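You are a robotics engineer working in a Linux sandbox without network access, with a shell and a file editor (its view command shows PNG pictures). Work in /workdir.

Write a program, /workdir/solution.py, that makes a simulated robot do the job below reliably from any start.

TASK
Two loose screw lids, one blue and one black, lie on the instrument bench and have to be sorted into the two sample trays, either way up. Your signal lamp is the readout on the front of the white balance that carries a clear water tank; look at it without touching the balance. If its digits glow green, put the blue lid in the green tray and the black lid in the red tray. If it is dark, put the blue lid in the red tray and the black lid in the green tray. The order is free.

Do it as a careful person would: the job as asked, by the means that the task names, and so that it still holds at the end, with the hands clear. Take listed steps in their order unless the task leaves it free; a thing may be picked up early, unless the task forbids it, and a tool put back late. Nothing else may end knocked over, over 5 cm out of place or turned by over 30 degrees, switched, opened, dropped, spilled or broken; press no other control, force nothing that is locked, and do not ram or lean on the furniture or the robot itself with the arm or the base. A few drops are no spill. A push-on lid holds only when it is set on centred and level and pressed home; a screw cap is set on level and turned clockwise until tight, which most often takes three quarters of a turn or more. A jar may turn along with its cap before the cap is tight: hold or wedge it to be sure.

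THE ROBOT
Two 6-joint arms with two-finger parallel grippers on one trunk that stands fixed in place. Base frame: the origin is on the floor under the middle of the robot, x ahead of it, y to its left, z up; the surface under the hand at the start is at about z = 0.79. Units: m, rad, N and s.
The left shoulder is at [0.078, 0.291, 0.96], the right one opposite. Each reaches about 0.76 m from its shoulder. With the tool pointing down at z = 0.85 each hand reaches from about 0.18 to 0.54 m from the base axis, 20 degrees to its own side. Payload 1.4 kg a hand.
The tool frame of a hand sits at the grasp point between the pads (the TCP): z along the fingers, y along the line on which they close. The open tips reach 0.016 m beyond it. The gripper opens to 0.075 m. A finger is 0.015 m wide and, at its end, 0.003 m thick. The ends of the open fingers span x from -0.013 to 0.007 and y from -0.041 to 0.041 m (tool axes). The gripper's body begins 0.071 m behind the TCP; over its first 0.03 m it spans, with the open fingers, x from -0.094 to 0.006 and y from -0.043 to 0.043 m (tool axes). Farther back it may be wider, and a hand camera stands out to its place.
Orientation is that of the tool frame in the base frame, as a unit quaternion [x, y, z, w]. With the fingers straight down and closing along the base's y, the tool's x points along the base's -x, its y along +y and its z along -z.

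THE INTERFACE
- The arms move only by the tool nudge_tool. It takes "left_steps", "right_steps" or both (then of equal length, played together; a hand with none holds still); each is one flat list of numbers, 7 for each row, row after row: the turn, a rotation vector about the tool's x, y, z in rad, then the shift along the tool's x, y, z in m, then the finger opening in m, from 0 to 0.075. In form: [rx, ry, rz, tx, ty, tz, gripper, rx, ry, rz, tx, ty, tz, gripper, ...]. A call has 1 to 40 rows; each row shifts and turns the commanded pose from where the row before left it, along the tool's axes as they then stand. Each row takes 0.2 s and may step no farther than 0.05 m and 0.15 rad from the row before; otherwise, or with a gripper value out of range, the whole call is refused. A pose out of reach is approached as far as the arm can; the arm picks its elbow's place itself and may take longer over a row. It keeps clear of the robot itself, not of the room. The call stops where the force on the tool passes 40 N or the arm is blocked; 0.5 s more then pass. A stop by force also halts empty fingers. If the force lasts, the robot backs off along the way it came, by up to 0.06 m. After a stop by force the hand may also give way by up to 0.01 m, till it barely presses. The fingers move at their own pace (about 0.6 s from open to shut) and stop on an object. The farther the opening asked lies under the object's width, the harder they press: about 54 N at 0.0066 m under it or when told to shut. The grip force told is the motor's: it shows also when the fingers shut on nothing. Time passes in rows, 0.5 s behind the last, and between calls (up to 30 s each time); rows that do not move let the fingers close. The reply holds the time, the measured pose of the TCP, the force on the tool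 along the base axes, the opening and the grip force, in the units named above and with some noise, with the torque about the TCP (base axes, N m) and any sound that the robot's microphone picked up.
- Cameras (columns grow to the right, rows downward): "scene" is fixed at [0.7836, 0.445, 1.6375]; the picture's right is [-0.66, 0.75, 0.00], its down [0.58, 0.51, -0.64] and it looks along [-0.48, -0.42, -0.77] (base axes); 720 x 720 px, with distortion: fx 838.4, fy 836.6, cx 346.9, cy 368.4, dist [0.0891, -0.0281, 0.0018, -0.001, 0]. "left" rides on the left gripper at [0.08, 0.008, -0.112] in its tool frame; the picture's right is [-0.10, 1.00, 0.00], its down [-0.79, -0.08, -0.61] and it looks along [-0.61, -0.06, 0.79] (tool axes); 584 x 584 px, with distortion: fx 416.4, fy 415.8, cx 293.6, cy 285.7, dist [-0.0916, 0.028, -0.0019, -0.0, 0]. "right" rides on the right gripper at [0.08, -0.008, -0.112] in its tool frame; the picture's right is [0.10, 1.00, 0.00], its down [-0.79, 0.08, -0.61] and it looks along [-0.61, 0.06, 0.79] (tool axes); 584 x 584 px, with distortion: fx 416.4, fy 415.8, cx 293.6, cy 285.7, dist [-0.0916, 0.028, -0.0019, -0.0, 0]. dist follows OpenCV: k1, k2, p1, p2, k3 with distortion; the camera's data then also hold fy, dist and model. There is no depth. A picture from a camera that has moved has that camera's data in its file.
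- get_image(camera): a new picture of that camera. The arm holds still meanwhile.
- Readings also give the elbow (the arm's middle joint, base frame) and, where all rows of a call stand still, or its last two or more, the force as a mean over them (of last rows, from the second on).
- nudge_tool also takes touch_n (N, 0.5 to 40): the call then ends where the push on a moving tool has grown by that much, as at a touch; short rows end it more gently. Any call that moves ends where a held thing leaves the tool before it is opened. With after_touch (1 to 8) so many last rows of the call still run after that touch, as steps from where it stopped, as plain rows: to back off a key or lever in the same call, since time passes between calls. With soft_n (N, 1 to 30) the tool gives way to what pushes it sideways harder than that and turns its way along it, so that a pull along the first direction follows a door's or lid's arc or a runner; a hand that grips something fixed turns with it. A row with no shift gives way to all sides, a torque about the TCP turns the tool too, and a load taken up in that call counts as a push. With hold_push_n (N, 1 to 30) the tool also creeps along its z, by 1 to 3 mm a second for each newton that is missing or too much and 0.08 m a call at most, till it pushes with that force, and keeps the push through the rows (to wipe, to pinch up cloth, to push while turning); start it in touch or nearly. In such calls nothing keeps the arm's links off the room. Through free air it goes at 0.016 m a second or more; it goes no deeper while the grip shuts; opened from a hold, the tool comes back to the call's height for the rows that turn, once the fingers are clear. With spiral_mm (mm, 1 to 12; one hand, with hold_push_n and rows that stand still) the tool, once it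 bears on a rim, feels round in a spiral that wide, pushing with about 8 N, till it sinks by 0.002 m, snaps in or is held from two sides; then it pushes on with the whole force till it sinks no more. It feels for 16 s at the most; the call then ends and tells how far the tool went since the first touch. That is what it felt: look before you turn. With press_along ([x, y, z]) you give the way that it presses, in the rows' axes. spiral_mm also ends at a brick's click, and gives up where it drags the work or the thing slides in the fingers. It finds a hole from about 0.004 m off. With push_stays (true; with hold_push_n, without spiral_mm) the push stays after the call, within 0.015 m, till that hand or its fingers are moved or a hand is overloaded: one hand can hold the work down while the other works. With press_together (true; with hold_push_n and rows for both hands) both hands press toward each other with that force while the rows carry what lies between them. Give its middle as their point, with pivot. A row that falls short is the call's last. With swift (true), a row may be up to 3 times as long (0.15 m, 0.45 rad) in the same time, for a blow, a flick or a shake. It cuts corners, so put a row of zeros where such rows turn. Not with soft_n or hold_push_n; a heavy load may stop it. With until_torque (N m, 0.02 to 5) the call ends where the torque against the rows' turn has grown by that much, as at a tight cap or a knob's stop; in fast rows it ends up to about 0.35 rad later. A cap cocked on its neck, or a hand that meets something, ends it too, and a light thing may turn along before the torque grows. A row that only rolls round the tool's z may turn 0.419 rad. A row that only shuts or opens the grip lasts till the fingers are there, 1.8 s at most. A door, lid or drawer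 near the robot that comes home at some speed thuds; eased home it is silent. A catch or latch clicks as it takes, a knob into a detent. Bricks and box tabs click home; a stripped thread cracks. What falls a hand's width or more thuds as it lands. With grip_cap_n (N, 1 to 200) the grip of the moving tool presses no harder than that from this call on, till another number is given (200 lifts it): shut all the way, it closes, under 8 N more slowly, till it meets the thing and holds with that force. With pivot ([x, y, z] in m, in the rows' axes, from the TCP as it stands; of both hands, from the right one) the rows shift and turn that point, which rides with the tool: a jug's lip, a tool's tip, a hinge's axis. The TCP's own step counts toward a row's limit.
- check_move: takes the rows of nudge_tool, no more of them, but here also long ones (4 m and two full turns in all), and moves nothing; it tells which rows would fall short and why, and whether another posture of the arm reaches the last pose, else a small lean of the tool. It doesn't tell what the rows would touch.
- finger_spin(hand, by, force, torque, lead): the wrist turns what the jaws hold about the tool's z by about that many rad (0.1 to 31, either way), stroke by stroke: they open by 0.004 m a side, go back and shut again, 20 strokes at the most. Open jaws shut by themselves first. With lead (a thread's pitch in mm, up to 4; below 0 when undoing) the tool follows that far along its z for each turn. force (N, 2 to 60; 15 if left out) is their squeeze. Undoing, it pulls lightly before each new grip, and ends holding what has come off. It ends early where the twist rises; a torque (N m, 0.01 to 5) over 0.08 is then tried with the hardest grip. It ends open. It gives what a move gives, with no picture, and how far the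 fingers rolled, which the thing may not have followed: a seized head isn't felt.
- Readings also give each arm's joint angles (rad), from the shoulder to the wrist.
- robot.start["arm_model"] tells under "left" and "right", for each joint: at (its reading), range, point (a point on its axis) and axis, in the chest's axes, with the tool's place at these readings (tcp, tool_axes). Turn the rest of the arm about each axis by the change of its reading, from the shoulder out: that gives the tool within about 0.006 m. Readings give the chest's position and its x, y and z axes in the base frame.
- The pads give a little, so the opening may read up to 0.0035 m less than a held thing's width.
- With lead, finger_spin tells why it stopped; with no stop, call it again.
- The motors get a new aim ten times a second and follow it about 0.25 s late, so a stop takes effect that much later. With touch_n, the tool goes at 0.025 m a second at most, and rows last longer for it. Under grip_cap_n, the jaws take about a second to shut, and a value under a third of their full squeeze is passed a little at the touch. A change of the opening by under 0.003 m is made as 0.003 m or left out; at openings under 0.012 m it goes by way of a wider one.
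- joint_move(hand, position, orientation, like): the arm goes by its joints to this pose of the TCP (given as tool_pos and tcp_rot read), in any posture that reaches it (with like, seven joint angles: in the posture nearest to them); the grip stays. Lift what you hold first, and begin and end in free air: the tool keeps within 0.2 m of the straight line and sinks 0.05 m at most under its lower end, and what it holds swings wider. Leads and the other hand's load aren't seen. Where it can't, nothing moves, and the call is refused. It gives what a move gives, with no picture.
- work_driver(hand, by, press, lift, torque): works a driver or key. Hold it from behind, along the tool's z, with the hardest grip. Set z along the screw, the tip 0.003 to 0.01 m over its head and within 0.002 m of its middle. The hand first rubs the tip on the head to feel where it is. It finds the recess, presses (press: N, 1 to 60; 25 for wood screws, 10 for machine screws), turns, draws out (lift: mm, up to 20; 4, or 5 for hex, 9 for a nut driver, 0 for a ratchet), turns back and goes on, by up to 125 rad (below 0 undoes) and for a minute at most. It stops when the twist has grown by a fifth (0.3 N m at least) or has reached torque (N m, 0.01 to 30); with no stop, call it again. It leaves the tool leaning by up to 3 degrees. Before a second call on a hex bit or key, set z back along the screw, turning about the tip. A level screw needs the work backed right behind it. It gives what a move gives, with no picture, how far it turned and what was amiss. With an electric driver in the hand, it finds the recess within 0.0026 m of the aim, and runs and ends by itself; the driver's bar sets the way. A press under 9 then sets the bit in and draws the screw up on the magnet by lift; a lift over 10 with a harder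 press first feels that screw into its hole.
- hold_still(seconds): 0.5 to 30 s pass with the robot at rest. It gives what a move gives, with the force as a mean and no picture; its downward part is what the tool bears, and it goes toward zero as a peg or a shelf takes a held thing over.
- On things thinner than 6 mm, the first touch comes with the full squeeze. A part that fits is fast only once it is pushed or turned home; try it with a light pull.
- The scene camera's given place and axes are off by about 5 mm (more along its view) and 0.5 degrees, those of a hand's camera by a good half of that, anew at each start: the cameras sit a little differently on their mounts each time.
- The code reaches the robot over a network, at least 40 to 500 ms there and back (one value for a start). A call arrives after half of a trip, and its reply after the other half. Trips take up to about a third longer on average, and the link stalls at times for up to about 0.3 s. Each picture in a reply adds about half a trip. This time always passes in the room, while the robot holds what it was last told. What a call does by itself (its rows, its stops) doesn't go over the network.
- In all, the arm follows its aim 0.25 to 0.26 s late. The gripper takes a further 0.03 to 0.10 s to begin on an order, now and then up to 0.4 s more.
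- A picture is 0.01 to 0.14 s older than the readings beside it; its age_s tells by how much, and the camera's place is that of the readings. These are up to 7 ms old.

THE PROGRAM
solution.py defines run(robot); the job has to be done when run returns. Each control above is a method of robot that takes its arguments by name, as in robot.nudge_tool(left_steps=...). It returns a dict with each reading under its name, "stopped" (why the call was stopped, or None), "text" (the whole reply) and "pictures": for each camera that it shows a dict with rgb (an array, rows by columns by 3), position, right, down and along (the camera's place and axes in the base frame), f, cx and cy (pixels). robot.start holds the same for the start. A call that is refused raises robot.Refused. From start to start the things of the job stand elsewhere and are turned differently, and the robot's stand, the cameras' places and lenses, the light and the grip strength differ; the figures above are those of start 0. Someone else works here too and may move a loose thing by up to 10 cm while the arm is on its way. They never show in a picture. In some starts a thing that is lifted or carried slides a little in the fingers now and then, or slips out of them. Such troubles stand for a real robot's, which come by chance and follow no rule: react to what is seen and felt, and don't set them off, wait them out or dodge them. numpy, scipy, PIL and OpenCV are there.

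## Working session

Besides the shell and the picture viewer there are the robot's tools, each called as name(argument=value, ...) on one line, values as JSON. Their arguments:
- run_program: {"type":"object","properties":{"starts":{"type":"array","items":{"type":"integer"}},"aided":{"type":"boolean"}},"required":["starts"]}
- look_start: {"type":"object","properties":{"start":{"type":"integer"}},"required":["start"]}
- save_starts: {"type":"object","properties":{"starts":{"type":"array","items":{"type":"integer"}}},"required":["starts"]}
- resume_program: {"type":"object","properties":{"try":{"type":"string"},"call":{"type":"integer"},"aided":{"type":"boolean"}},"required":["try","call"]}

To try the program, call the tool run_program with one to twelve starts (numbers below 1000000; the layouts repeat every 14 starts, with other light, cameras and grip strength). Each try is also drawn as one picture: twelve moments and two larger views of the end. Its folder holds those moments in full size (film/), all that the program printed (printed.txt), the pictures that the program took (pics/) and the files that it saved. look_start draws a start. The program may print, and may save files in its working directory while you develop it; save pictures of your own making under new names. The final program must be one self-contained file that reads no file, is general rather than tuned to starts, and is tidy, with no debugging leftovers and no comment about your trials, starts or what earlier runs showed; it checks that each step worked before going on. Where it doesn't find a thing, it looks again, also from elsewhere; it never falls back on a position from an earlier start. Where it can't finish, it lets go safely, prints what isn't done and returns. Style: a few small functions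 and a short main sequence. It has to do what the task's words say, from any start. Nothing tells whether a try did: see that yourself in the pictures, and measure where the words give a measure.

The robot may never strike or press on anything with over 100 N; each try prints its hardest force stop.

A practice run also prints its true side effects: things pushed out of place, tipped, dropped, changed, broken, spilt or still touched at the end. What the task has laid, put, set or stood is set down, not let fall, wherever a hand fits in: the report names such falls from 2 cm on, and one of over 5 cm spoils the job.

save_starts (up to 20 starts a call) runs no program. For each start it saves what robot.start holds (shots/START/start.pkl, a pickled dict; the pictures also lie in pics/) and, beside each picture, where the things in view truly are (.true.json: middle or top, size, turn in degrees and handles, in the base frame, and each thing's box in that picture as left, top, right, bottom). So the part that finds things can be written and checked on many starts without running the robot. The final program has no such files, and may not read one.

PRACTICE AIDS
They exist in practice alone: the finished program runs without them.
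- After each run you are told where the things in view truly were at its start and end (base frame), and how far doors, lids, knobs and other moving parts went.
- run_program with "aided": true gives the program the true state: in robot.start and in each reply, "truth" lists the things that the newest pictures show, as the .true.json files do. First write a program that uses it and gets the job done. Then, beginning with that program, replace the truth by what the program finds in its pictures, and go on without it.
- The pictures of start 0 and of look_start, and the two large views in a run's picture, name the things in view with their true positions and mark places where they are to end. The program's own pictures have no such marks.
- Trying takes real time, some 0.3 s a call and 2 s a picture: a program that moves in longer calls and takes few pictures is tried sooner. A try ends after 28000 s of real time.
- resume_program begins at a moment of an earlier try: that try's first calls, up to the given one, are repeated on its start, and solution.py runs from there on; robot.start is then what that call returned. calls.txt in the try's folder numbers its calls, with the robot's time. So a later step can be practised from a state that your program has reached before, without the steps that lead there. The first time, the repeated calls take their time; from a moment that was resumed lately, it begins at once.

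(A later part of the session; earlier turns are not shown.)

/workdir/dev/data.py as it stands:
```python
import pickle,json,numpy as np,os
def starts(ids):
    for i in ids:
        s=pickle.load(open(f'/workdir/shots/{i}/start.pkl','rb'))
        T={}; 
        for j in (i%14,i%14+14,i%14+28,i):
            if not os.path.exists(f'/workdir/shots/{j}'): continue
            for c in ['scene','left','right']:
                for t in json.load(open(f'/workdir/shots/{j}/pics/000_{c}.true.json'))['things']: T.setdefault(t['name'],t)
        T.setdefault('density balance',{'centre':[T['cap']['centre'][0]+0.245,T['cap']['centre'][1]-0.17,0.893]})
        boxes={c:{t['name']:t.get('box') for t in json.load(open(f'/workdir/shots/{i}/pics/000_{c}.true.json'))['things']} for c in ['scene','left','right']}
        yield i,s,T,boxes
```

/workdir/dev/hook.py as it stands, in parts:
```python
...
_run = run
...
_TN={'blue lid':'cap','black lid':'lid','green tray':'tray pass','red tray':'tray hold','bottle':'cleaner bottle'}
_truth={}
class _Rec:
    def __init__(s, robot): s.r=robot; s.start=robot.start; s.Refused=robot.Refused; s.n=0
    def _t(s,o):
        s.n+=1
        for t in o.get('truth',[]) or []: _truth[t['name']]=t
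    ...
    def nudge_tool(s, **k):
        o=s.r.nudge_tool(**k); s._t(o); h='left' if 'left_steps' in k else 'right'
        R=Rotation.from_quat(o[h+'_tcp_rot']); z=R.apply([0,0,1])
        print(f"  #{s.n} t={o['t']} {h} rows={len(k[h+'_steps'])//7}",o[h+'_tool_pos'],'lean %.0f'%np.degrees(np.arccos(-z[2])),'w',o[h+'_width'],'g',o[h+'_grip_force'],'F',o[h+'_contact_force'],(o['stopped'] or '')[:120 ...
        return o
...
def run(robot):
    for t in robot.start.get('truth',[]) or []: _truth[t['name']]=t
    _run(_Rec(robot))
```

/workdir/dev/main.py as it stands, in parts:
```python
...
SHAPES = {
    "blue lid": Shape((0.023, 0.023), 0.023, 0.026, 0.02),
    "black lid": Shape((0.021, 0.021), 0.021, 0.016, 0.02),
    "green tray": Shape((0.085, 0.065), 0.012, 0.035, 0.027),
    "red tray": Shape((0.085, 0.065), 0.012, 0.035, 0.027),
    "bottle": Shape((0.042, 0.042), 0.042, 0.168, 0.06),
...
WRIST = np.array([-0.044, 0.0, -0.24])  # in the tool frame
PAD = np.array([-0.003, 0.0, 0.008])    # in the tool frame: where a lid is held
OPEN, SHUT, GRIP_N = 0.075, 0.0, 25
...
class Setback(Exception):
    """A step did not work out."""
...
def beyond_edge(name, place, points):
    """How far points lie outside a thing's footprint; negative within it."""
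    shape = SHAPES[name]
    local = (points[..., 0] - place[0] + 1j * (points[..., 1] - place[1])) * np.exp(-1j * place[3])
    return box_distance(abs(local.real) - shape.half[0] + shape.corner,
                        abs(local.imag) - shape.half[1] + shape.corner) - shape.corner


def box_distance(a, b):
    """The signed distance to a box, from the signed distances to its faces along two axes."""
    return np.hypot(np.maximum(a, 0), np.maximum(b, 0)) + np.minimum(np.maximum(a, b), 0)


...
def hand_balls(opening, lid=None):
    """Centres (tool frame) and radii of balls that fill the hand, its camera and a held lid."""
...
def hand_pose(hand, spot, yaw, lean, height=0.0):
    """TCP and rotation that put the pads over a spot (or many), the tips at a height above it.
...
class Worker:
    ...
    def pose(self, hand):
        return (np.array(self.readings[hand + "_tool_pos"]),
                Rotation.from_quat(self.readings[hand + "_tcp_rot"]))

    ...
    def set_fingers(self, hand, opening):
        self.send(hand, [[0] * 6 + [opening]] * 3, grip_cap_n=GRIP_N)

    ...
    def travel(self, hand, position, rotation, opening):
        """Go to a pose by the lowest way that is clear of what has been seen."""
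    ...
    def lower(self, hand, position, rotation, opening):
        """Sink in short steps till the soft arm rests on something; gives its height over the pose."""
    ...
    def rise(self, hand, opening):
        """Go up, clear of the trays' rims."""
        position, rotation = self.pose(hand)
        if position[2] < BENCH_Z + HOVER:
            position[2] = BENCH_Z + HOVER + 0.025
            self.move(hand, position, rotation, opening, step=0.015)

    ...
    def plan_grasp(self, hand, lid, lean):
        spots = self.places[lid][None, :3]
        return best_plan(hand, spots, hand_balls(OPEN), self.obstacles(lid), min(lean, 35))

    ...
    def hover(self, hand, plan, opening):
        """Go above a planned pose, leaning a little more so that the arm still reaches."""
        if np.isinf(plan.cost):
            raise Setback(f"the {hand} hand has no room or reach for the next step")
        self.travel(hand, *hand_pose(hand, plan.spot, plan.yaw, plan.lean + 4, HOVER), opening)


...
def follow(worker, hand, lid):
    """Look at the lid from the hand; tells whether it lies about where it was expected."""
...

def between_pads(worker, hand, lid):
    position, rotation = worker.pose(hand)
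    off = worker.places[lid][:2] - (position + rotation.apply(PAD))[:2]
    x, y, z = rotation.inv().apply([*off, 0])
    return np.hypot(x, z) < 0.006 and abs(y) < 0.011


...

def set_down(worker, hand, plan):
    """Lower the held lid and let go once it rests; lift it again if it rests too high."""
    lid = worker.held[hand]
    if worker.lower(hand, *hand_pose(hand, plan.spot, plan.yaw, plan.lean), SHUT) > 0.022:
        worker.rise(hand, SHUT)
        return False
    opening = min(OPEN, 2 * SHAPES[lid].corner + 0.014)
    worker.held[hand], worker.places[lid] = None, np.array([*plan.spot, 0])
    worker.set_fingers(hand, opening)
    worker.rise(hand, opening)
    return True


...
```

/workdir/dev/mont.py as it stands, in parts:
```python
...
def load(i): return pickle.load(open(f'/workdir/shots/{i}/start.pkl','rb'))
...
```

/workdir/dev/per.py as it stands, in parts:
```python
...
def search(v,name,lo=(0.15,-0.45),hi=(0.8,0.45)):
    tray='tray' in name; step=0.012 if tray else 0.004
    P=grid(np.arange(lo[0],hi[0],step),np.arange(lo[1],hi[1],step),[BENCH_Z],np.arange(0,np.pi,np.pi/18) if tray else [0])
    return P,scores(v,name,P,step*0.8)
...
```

```bash
cd /workdir; cat > dev/summ.sh <<'E'
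#!/bin/bash
# notable lines of runs
for d in "$@"; do echo "=== $d"; grep -E "Trying|While|Not done|look |lower ->|in tray|out of reach|stopped|sound|readout (glows|is)|Traceback|Error" $d/printed.txt | sed -E 's/\[ ?[-0-9. ]+\] err/err/; s/array\(//g; s/ +/ /g; s/\["(left|right) hand out of reach.*short by/OUT OF REACH/' | cut -c1-130; done
E
chmod +x dev/summ.sh; dev/summ.sh runs/006_start1 runs/006_start5; sed -n 1,60p runs/006_start1/printed.txt | cut -c1-170
```

```text
=== runs/006_start1
The readout glows.
 look right blue lid 20 err mm [ 2 16 5] rel [ -2. 17. -77.]
 look right blue lid 1 err mm [ 1 15 2] rel [ -2. 0. -59.]
 lower -> 2.0 mm xy err [ 0. -0.]
 look right blue lid 3 err mm [-1 13 2] rel [ -2. -2. -14.]
 look right green tray 18 err mm [ 8 14 8] rel [ 19. 7. -66.]
 look right green tray 1 err mm [ 7 15 8] rel [ 9. -2. -85.]
 lower -> -1.0 mm xy err [1. 1.]
 in tray blue lid True [[0.9 , 0. , 0.78])]
 look left black lid 15 err mm [ 2 11 1] rel [ 4. 16. -80.]
 look left black lid 3 err mm [ 5 9 -2] rel [ 2. 1. -59.]
 lower -> 2.5 mm xy err [-1. 1.]
 look left black lid 6 err mm [ 6 4 -5] rel [ 3. -7. -15.]
 look left black lid 7 err mm [ 2 9 -1] rel [ -4. 5. -77.]
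 look left black lid 1 err mm [ 3 8 -2] rel [ 2. 0. -61.]
 lower -> 2.4 mm xy err [-1. 1.]
 look left black lid 6 err mm [ 8 5 -5] rel [ 5. -4. -15.]
 look left black lid 7 err mm [ 3 10 -1] rel [ -2. 3. -75.]
 look left black lid 1 err mm [ 4 10 -2] rel [ 1. -0. -57.]
 lower -> 2.0 mm xy err [-0. 1.]
 look left black lid 6 err mm [ 7 4 -5] rel [ 3. -6. -15.]
 look left red tray 12 err mm [ 1 10 -5] rel [ 2. 12. -89.]
 look left red tray 0 err mm [ 1 10 -4] rel [ -2. 2. -85.]
 lower -> 5.3 mm xy err [ 2. -1.]
 in tray black lid True [[1. , 0.33, 1. ]), [0.61, 0. , 0.22]), [0.39, 0.83, 0.83]), [0.38, 0. , 0.27])]
=== runs/006_start5
The readout glows.
 look right blue lid 18 err mm [11 3 1] rel [ 12. 16. -82.]
 look right blue lid 1 err mm [10 4 -1] rel [ -4. 2. -61.]
 lower -> 3.4 mm xy err [-1. -0.]
 look right blue lid 1 err mm [11 4 -3] rel [ 1. -0. -18.]
 look right green tray 27 err mm [20 3 1] rel [ 24. 6. -89.]
 look right green tray 4 err mm [17 -1 1] rel [ -1. -3. -82.]
 lower -> 2.6 mm xy err [4. 3.]
 #39 t=54.4 right rows=5 [0.6317, -0.0684, 0.859] lean 33 w 0.0603 g 0.0 F [-2.4, -1.9, 1.1] ['right hand out of reach, approached
 in tray blue lid True [[0.78, 0. , 0.82])]
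 look left black lid 4 err mm [ -2 -10 4] rel [ -4. 3. -79.]
 look left black lid 0 err mm [-2 -9 3] rel [ 1. -0. -55.]
 lower -> 1.9 mm xy err [ 1. -1.]
 look left black lid 2 err mm [ 0 -10 0] rel [ 1. 1. -15.]
 look left red tray 11 err mm [ 2 -3 5] rel [ 22. 5. -85.]
 look left red tray 6 err mm [ 7 -6 4] rel [ 5. -2. -83.]
 lower -> -0.4 mm xy err [ 2. -1.]
 #74 t=105.7 left rows=5 [0.5799, 0.1612, 0.9451] lean 23 w 0.0 g 0.0 F [-2.4, 0.5, -0.5] OUT OF REACH 0.023 m and 0.0 rad)"]
 #75 t=106.6 left rows=2 [0.5755, 0.1618, 0.9295] lean 21 w 0.0 g 0.1 F [1.6, -0.7, -4.1] OUT OF REACH 0.02 m and 0.0 rad)"]
 #76 t=107.6 left rows=3 [0.5788, 0.1606, 0.9444] lean 23 w 0.0 g 0.0 F [1.1, 0.0, -3.2] OUT OF REACH 0.018 m and 0.017 rad"]
 in tray black lid True [[1. , 0.28, 0.97]), [0.42, 0. , 0.28]), [0.42, 0. , 0.26]), [0.31, 0.02, 0.25])]
  #1 t=2.3 left rows=8 [0.2873, 0.3046, 1.0182] lean 25 w 0.0 g 45.3 F [1.9, -0.6, 1.8]  
  #2 t=4.4 right rows=7 [0.2852, -0.3035, 1.0182] lean 25 w 0.0 g 44.0 F [3.8, 0.4, 3.1]  
  readout (True, array([ 0.4894, -0.2533,  0.79  ,  0.0074]))
  readout (True, array([ 0.5217, -0.2336,  0.79  ,  6.216 ]))
  readout (True, array([ 0.4597, -0.1915,  0.79  ,  6.277 ]))
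The readout glows.
  note blue lid [ 0.35  -0.124] err mm [ 0 -4  0]; black lid [0.34  0.006] err mm [ 0 -4  0]; green tray [ 0.582 -0.084] err mm [ 1 -2  0]; red tray [0.477 0.122] err mm 
  note blue lid [ 0.351 -0.124] err mm [ 1 -4  0]; black lid [0.34  0.006] err mm [ 0 -4  0]; green tray [ 0.582 -0.084] err mm [ 1 -2  0]; red tray [0.477 0.122] err mm 
  plan left 77 cost 2.87 [ 0.5527 -0.0772  0.794 ] yaw 15 lean 35
  plan left 1 cost 0.00 [ 0.3507 -0.1238  0.79  ] yaw 0 lean 35
  plan right 77 cost 0.92 [ 0.5744 -0.0722  0.794 ] yaw 15 lean 20
  plan right 1 cost 0.00 [ 0.3507 -0.1238  0.79  ] yaw 0 lean 20
  plan right 1 cost 0.00 [ 0.3507 -0.1238  0.79  ] yaw 0 lean 20
  #9 t=16.7 right rows=8 [0.3409, -0.129, 0.8763] lean 24 w 0.0751 g 0.0 F [-2.9, -2.8, -0.5]  
  #10 t=17.6 right rows=1 [0.3488, -0.1246, 0.8787] lean 24 w 0.0751 g 0.0 F [-2.7, -2.6, -0.8]  
  look right blue lid 20 [ 0.352  -0.1043  0.7952  0.    ] err mm [ 2 16  5] rel [ -2.  17. -77.]
  #12 t=18.8 right rows=1 [0.3481, -0.1078, 0.8578] lean 20 w 0.0751 g 0.1 F [-4.5, -3.9, -0.9]  
  look right blue lid 1 [ 0.3506 -0.1046  0.7925  0.    ] err mm [ 1 15  2] rel [ -2.   0. -59.]
  #14 t=20.8 right rows=5 [0.3487, -0.107, 0.8256] lean 20 w 0.0751 g 0.0 F [0.0, -0.7, 2.5]  
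  #15 t=21.9 right rows=2 [0.346, -0.1081, 0.8191] lean 20 w 0.0751 g 0.0 F [-0.6, -0.8, 1.1]  
  #16 t=23.0 right rows=2 [0.346, -0.1079, 0.8136] lean 20 w 0.0751 g 0.2 F [-0.3, 0.1, 1.8]  
  #17 t=24.1 right rows=2 [0.3461, -0.1078, 0.8119] lean 20 w 0.0749 g 0.0 F [-0.1, -0.7, 5.2]  
  lower -> 2.0 mm xy err [ 0. -0.]
  look right blue lid 3 [ 0.3489 -0.1072  0.7918  0.    ] err mm [-1 13  2] rel [ -2.  -2. -14.]
  #19 t=27.3 right rows=3 [0.3457, -0.1045, 0.8111] lean 20 w 0.0463 g 23.1 F [-3.0, -1.4, 4.7]  
  #20 t=29.0 right rows=5 [0.3411, -0.1074, 0.8726] lean 19 w 0.0463 g 22.4 F [0.9, -0.2, -2.9]  
  plan right 77 cost 0.89 [ 0.5744 -0.0722  0.794 ] yaw 15 lean 20
  #21 t=31.4 right rows=8 [0.575, -0.0732, 0.8971] lean 26 w 0.0463 g 22.7 F [-12.7, -4.6, -1.4]  
  #22 t=32.4 right rows=1 [0.5675, -0.0761, 0.8769] lean 23 w 0.0463 g 22.2 F [8.3, 2.5, 1.7]  
  #23 t=33.2 right rows=1 [0.5675, -0.0769, 0.8731] lean 23 w 0.0463 g 22.4 F [-2.2, -0.2, -1.0]  
  #24 t=34.1 right rows=1 [0.5721, -0.0758, 0.8872] lean 25 w 0.0463 g 22.1 F [9.4, 3.4, 2.2]  
  #25 t=35.0 right rows=1 [0.5652, -0.078, 0.8698] lean 22 w 0.0463 g 22.4 F [11.2, 5.2, 0.5]  
  look right green tray 18 [ 0.5889 -0.0678  0.7979  2.8385] err mm [ 8 14  8] rel [ 19.   7. -66.]
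  plan right 77 cost 0.52 [ 0.5793 -0.0648  0.8019] yaw 15 lean 25
  #27 t=36.5 right rows=1 [0.5784, -0.0669, 0.9004] lean 31 w 0.0463 g 22.3 F [2.5, 0.7, 1.5]  
  #28 t=37.4 right rows=1 [0.5736, -0.0697, 0.8891] lean 29 w 0.0463 g 22.7 F [7.1, 2.7, 1.5]  
  look right green tray 1 [ 0.5877 -0.0671  0.7984  2.8485] err mm [ 7 15  8] rel [  9.  -2. -85.]
  #30 t=40.1 right rows=8 [0.5757, -0.0693, 0.8379] lean 26 w 0.0463 g 22.1 F [-11.9, -5.2, -0.1]  
  #31 t=41.2 right rows=2 [0.5744, -0.0693, 0.8323] lean 25 w 0.0463 g 22.2 F [-12.1, -5.2, -0.8]  
  #32 t=42.3 right rows=2 [0.5752, -0.0676, 0.8297] lean 25 w 0.0463 g 21.9 F [0.1, -0.8, 0.6]  
  #33 t=43.4 right rows=2 [0.575, -0.068, 0.8237] lean 25 w 0.0463 g 22.6 F [1.2, 0.8, 2.2]  
  #34 t=44.4 right rows=2 [0.5768, -0.0694, 0.8189] lean 25 w 0.0461 g 21.7 F [12.0, 5.5, 3.8]  
  #35 t=45.5 right rows=2 [0.5752, -0.0677, 0.8184] lean 26 w 0.0461 g 21.9 F [2.5, 1.1, 3.2]  
  lower -> -1.0 mm xy err [1. 1.]
  #36 t=47.0 right rows=3 [0.5766, -0.068, 0.8183] lean 26 w 0.0599 g 0.1 F [0.4, -0.5, 3.1]  
  #37 t=48.6 right rows=5 [0.5715, -0.0701, 0.8715] lean 24 w 0.0599 g 0.1 F [-12.3, -6.0, -2.7]  
  plan left 1 cost 0.26 [0.4691 0.0126 0.84  ] yaw 15 lean 25
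  plan right 1 cost 1.17 [ 0.5155 -0.0937  0.84  ] yaw -45 lean 30
  #38 t=51.1 right rows=9 [0.5103, -0.0891, 0.9181] lean 33 w 0.0751 g 0.0 F [3.0, 1.3, -1.2]  
  #39 t=52.1 right rows=1 [0.5093, -0.0903, 0.9295] lean 34 w 0.0751 g 0.1 F [0.2, -0.2, -0.9]  
  in tray blue lid True [array([0.9 , 0.  , 0.78])]
  #41 t=55.9 right rows=11 [0.281, -0.3029, 1.0175] lean 25 w 0.0112 g 0.1 F [2.3, -0.4, 0.6]  
  note blue lid [ 0.572 -0.076] err mm [ 0 -4 -4]; black lid [0.34  0.006] err mm [ 0 -4  0]; green tray [ 0.58 -0.08] err mm [ 1 -2  0]; red tray [0.477 0.122] err mm [ 
  plan left 77 cost 0.11 [0.4774 0.1224 0.794 ] yaw 15 lean 15
  plan left 1 cost 0.00 [0.3401 0.0059 0.79  ] yaw 0 lean 15
  plan right 77 cost 0.56 [0.4774 0.1224 0.794 ] yaw 0 lean 30
  plan right 1 cost 0.00 [0.3401 0.0059 0.79  ] yaw 0 lean 30
  plan left 1 cost 0.00 [0.3401 0.0059 0.79  ] yaw 0 lean 15
  #45 t=64.4 left rows=11 [0.3294, 0.0107, 0.8799] lean 19 w 0.0745 g 0.1 F [-3.7, 6.1, -0.1]  
  #46 t=65.3 left rows=1 [0.3348, 0.009, 0.8769] lean 19 w 0.0745 g 0.1 F [-5.3, 4.9, -0.8]  
```

```bash
cd /workdir; python - <<'E'
s=open('dev/main.py').read()
a=s.index('def between_pads('); b=s.index('def set_down(')
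s=s[:a]+'''def straddle(worker, hand, lid, plan):
    """Lower the open fingers round the lid; tells whether it is then seen between the pads."""
    for _ in range(3):
        short = worker.lower(hand, *hand_pose(hand, worker.places[lid], plan.yaw, plan.lean), OPEN)
        if short > 0.011 or not follow(worker, hand, lid):
            break
        position, rotation = worker.pose(hand)
        off = worker.places[lid][:2] - (position + rotation.apply(PAD))[:2]
        x, y, z = rotation.inv().apply([*off, 0])
        if np.hypot(x, z) < 0.007 and abs(y) < 0.011:
            return True
    return False


def pick_up(worker, hand, lid, lean):
    """Come down round the lid, looking at each stage, and lift it. Gives the hand's lean."""
    for _ in range(5):
        worker.rise(hand, OPEN)
        plan = worker.plan_grasp(hand, lid, lean)
        worker.hover(hand, plan, OPEN)
        if not follow(worker, hand, lid):
            continue
        worker.travel(hand, *hand_pose(hand, worker.places[lid], plan.yaw, plan.lean, 0.045), OPEN)
        if follow(worker, hand, lid) and straddle(worker, hand, lid, plan):
            worker.held[hand] = lid
            worker.set_fingers(hand, SHUT)
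            worker.rise(hand, SHUT)
            worker.missed.clear()
            return plan.lean
    raise Setback(f"could not get the fingers round the {lid}")


'''+s[b:]
open('dev/main.py','w').write(s)
h=open('dev/hook.py').read()
h=h.replace('''        o=s.r.nudge_tool(**k); s._t(o); h='left' if 'left_steps' in k else 'right'
''','''        o=s.r.nudge_tool(**k); s._t(o); h='left' if 'left_steps' in k else 'right'
        _log.append((s.n,h,{q:o[q] for q in o if q.startswith(('left_','right_','t')) and q not in('text','truth')}))
''')
h=h.replace("_truth={}\n","_truth={}; _log=[]\n")
h=h.replace('''    _run(_Rec(robot))
''','''    _log.append((0,'left',{q:robot.start[q] for q in robot.start if q.startswith(('left_','right_'))}))
    try: _run(_Rec(robot))
    finally: _pk.dump(_log,open('moves.pkl','wb'))
''')
open('dev/hook.py','w').write(h)
E
cat dev/main.py dev/hook.py > solution.py
cat > dev/clear.py <<'E'
# least gaps between the hand model (along straight moves) and the true things at the start
import sys,re; sys.path.insert(0,'/workdir/dev')
from data import *; from main import *
for d in sys.argv[1:]:
    k=int(re.search(r'start(\d+)',d).group(1))%14
    _,s,T,B=next(starts([k])); L=pickle.load(open(d+'/moves.pkl','rb'))
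    b=T['density balance']['centre']
    O={'balance':np.array([b[0],b[1],.79,0]),'tank':np.array([b[0]+.043,b[1],.79,0])}
    if 'cleaner bottle' in T: O['bottle']=np.array([*T['cleaner bottle']['centre'][:2],.79,0])
    best={}
    for (n0,_,a),(n,h,o) in zip(L,L[1:]):
        p0,p1=np.array(a[h+'_tool_pos']),np.array(o[h+'_tool_pos']); R0,R1=Rotation.from_quat(a[h+'_tcp_rot']),Rotation.from_quat(o[h+'_tcp_rot'])
        sh=np.linspace(0,1,15)[:,None]; R=R0*Rotation.from_rotvec(sh*(R0.inv()*R1).as_rotvec()); P=p0+sh*(p1-p0)
        c,r=hand_balls(max(a[h+'_width'],o[h+'_width'])); C=P[:,None]+c@R.as_matrix().transpose(0,2,1)
        E=np.array(a[h+'_elbow'])+sh*(np.array(o[h+'_elbow'])-a[h+'_elbow']); W=P+R.apply(WRIST)
        F=W[:,None]+np.linspace(0,1,8)[None,:,None]*(E-W)[:,None]
        for nm,pl in O.items():
            for tag,CC,rr in(('hand',C,r),('fore',F,0.045)):
                g=(box_distance(beyond_edge(nm,pl,CC),CC[...,2]-.79-SHAPES[nm].height)-rr).min()
                if g<best.get((nm,tag),(9,))[0]: best[nm,tag]=(g,n,h)
    print(d,' '.join(f'{nm}/{tag} {g*1000:.0f}(#{n}{h[0]})' for (nm,tag),(g,n,h) in best.items() if g<0.08))
E
```

```text
(no output)
```

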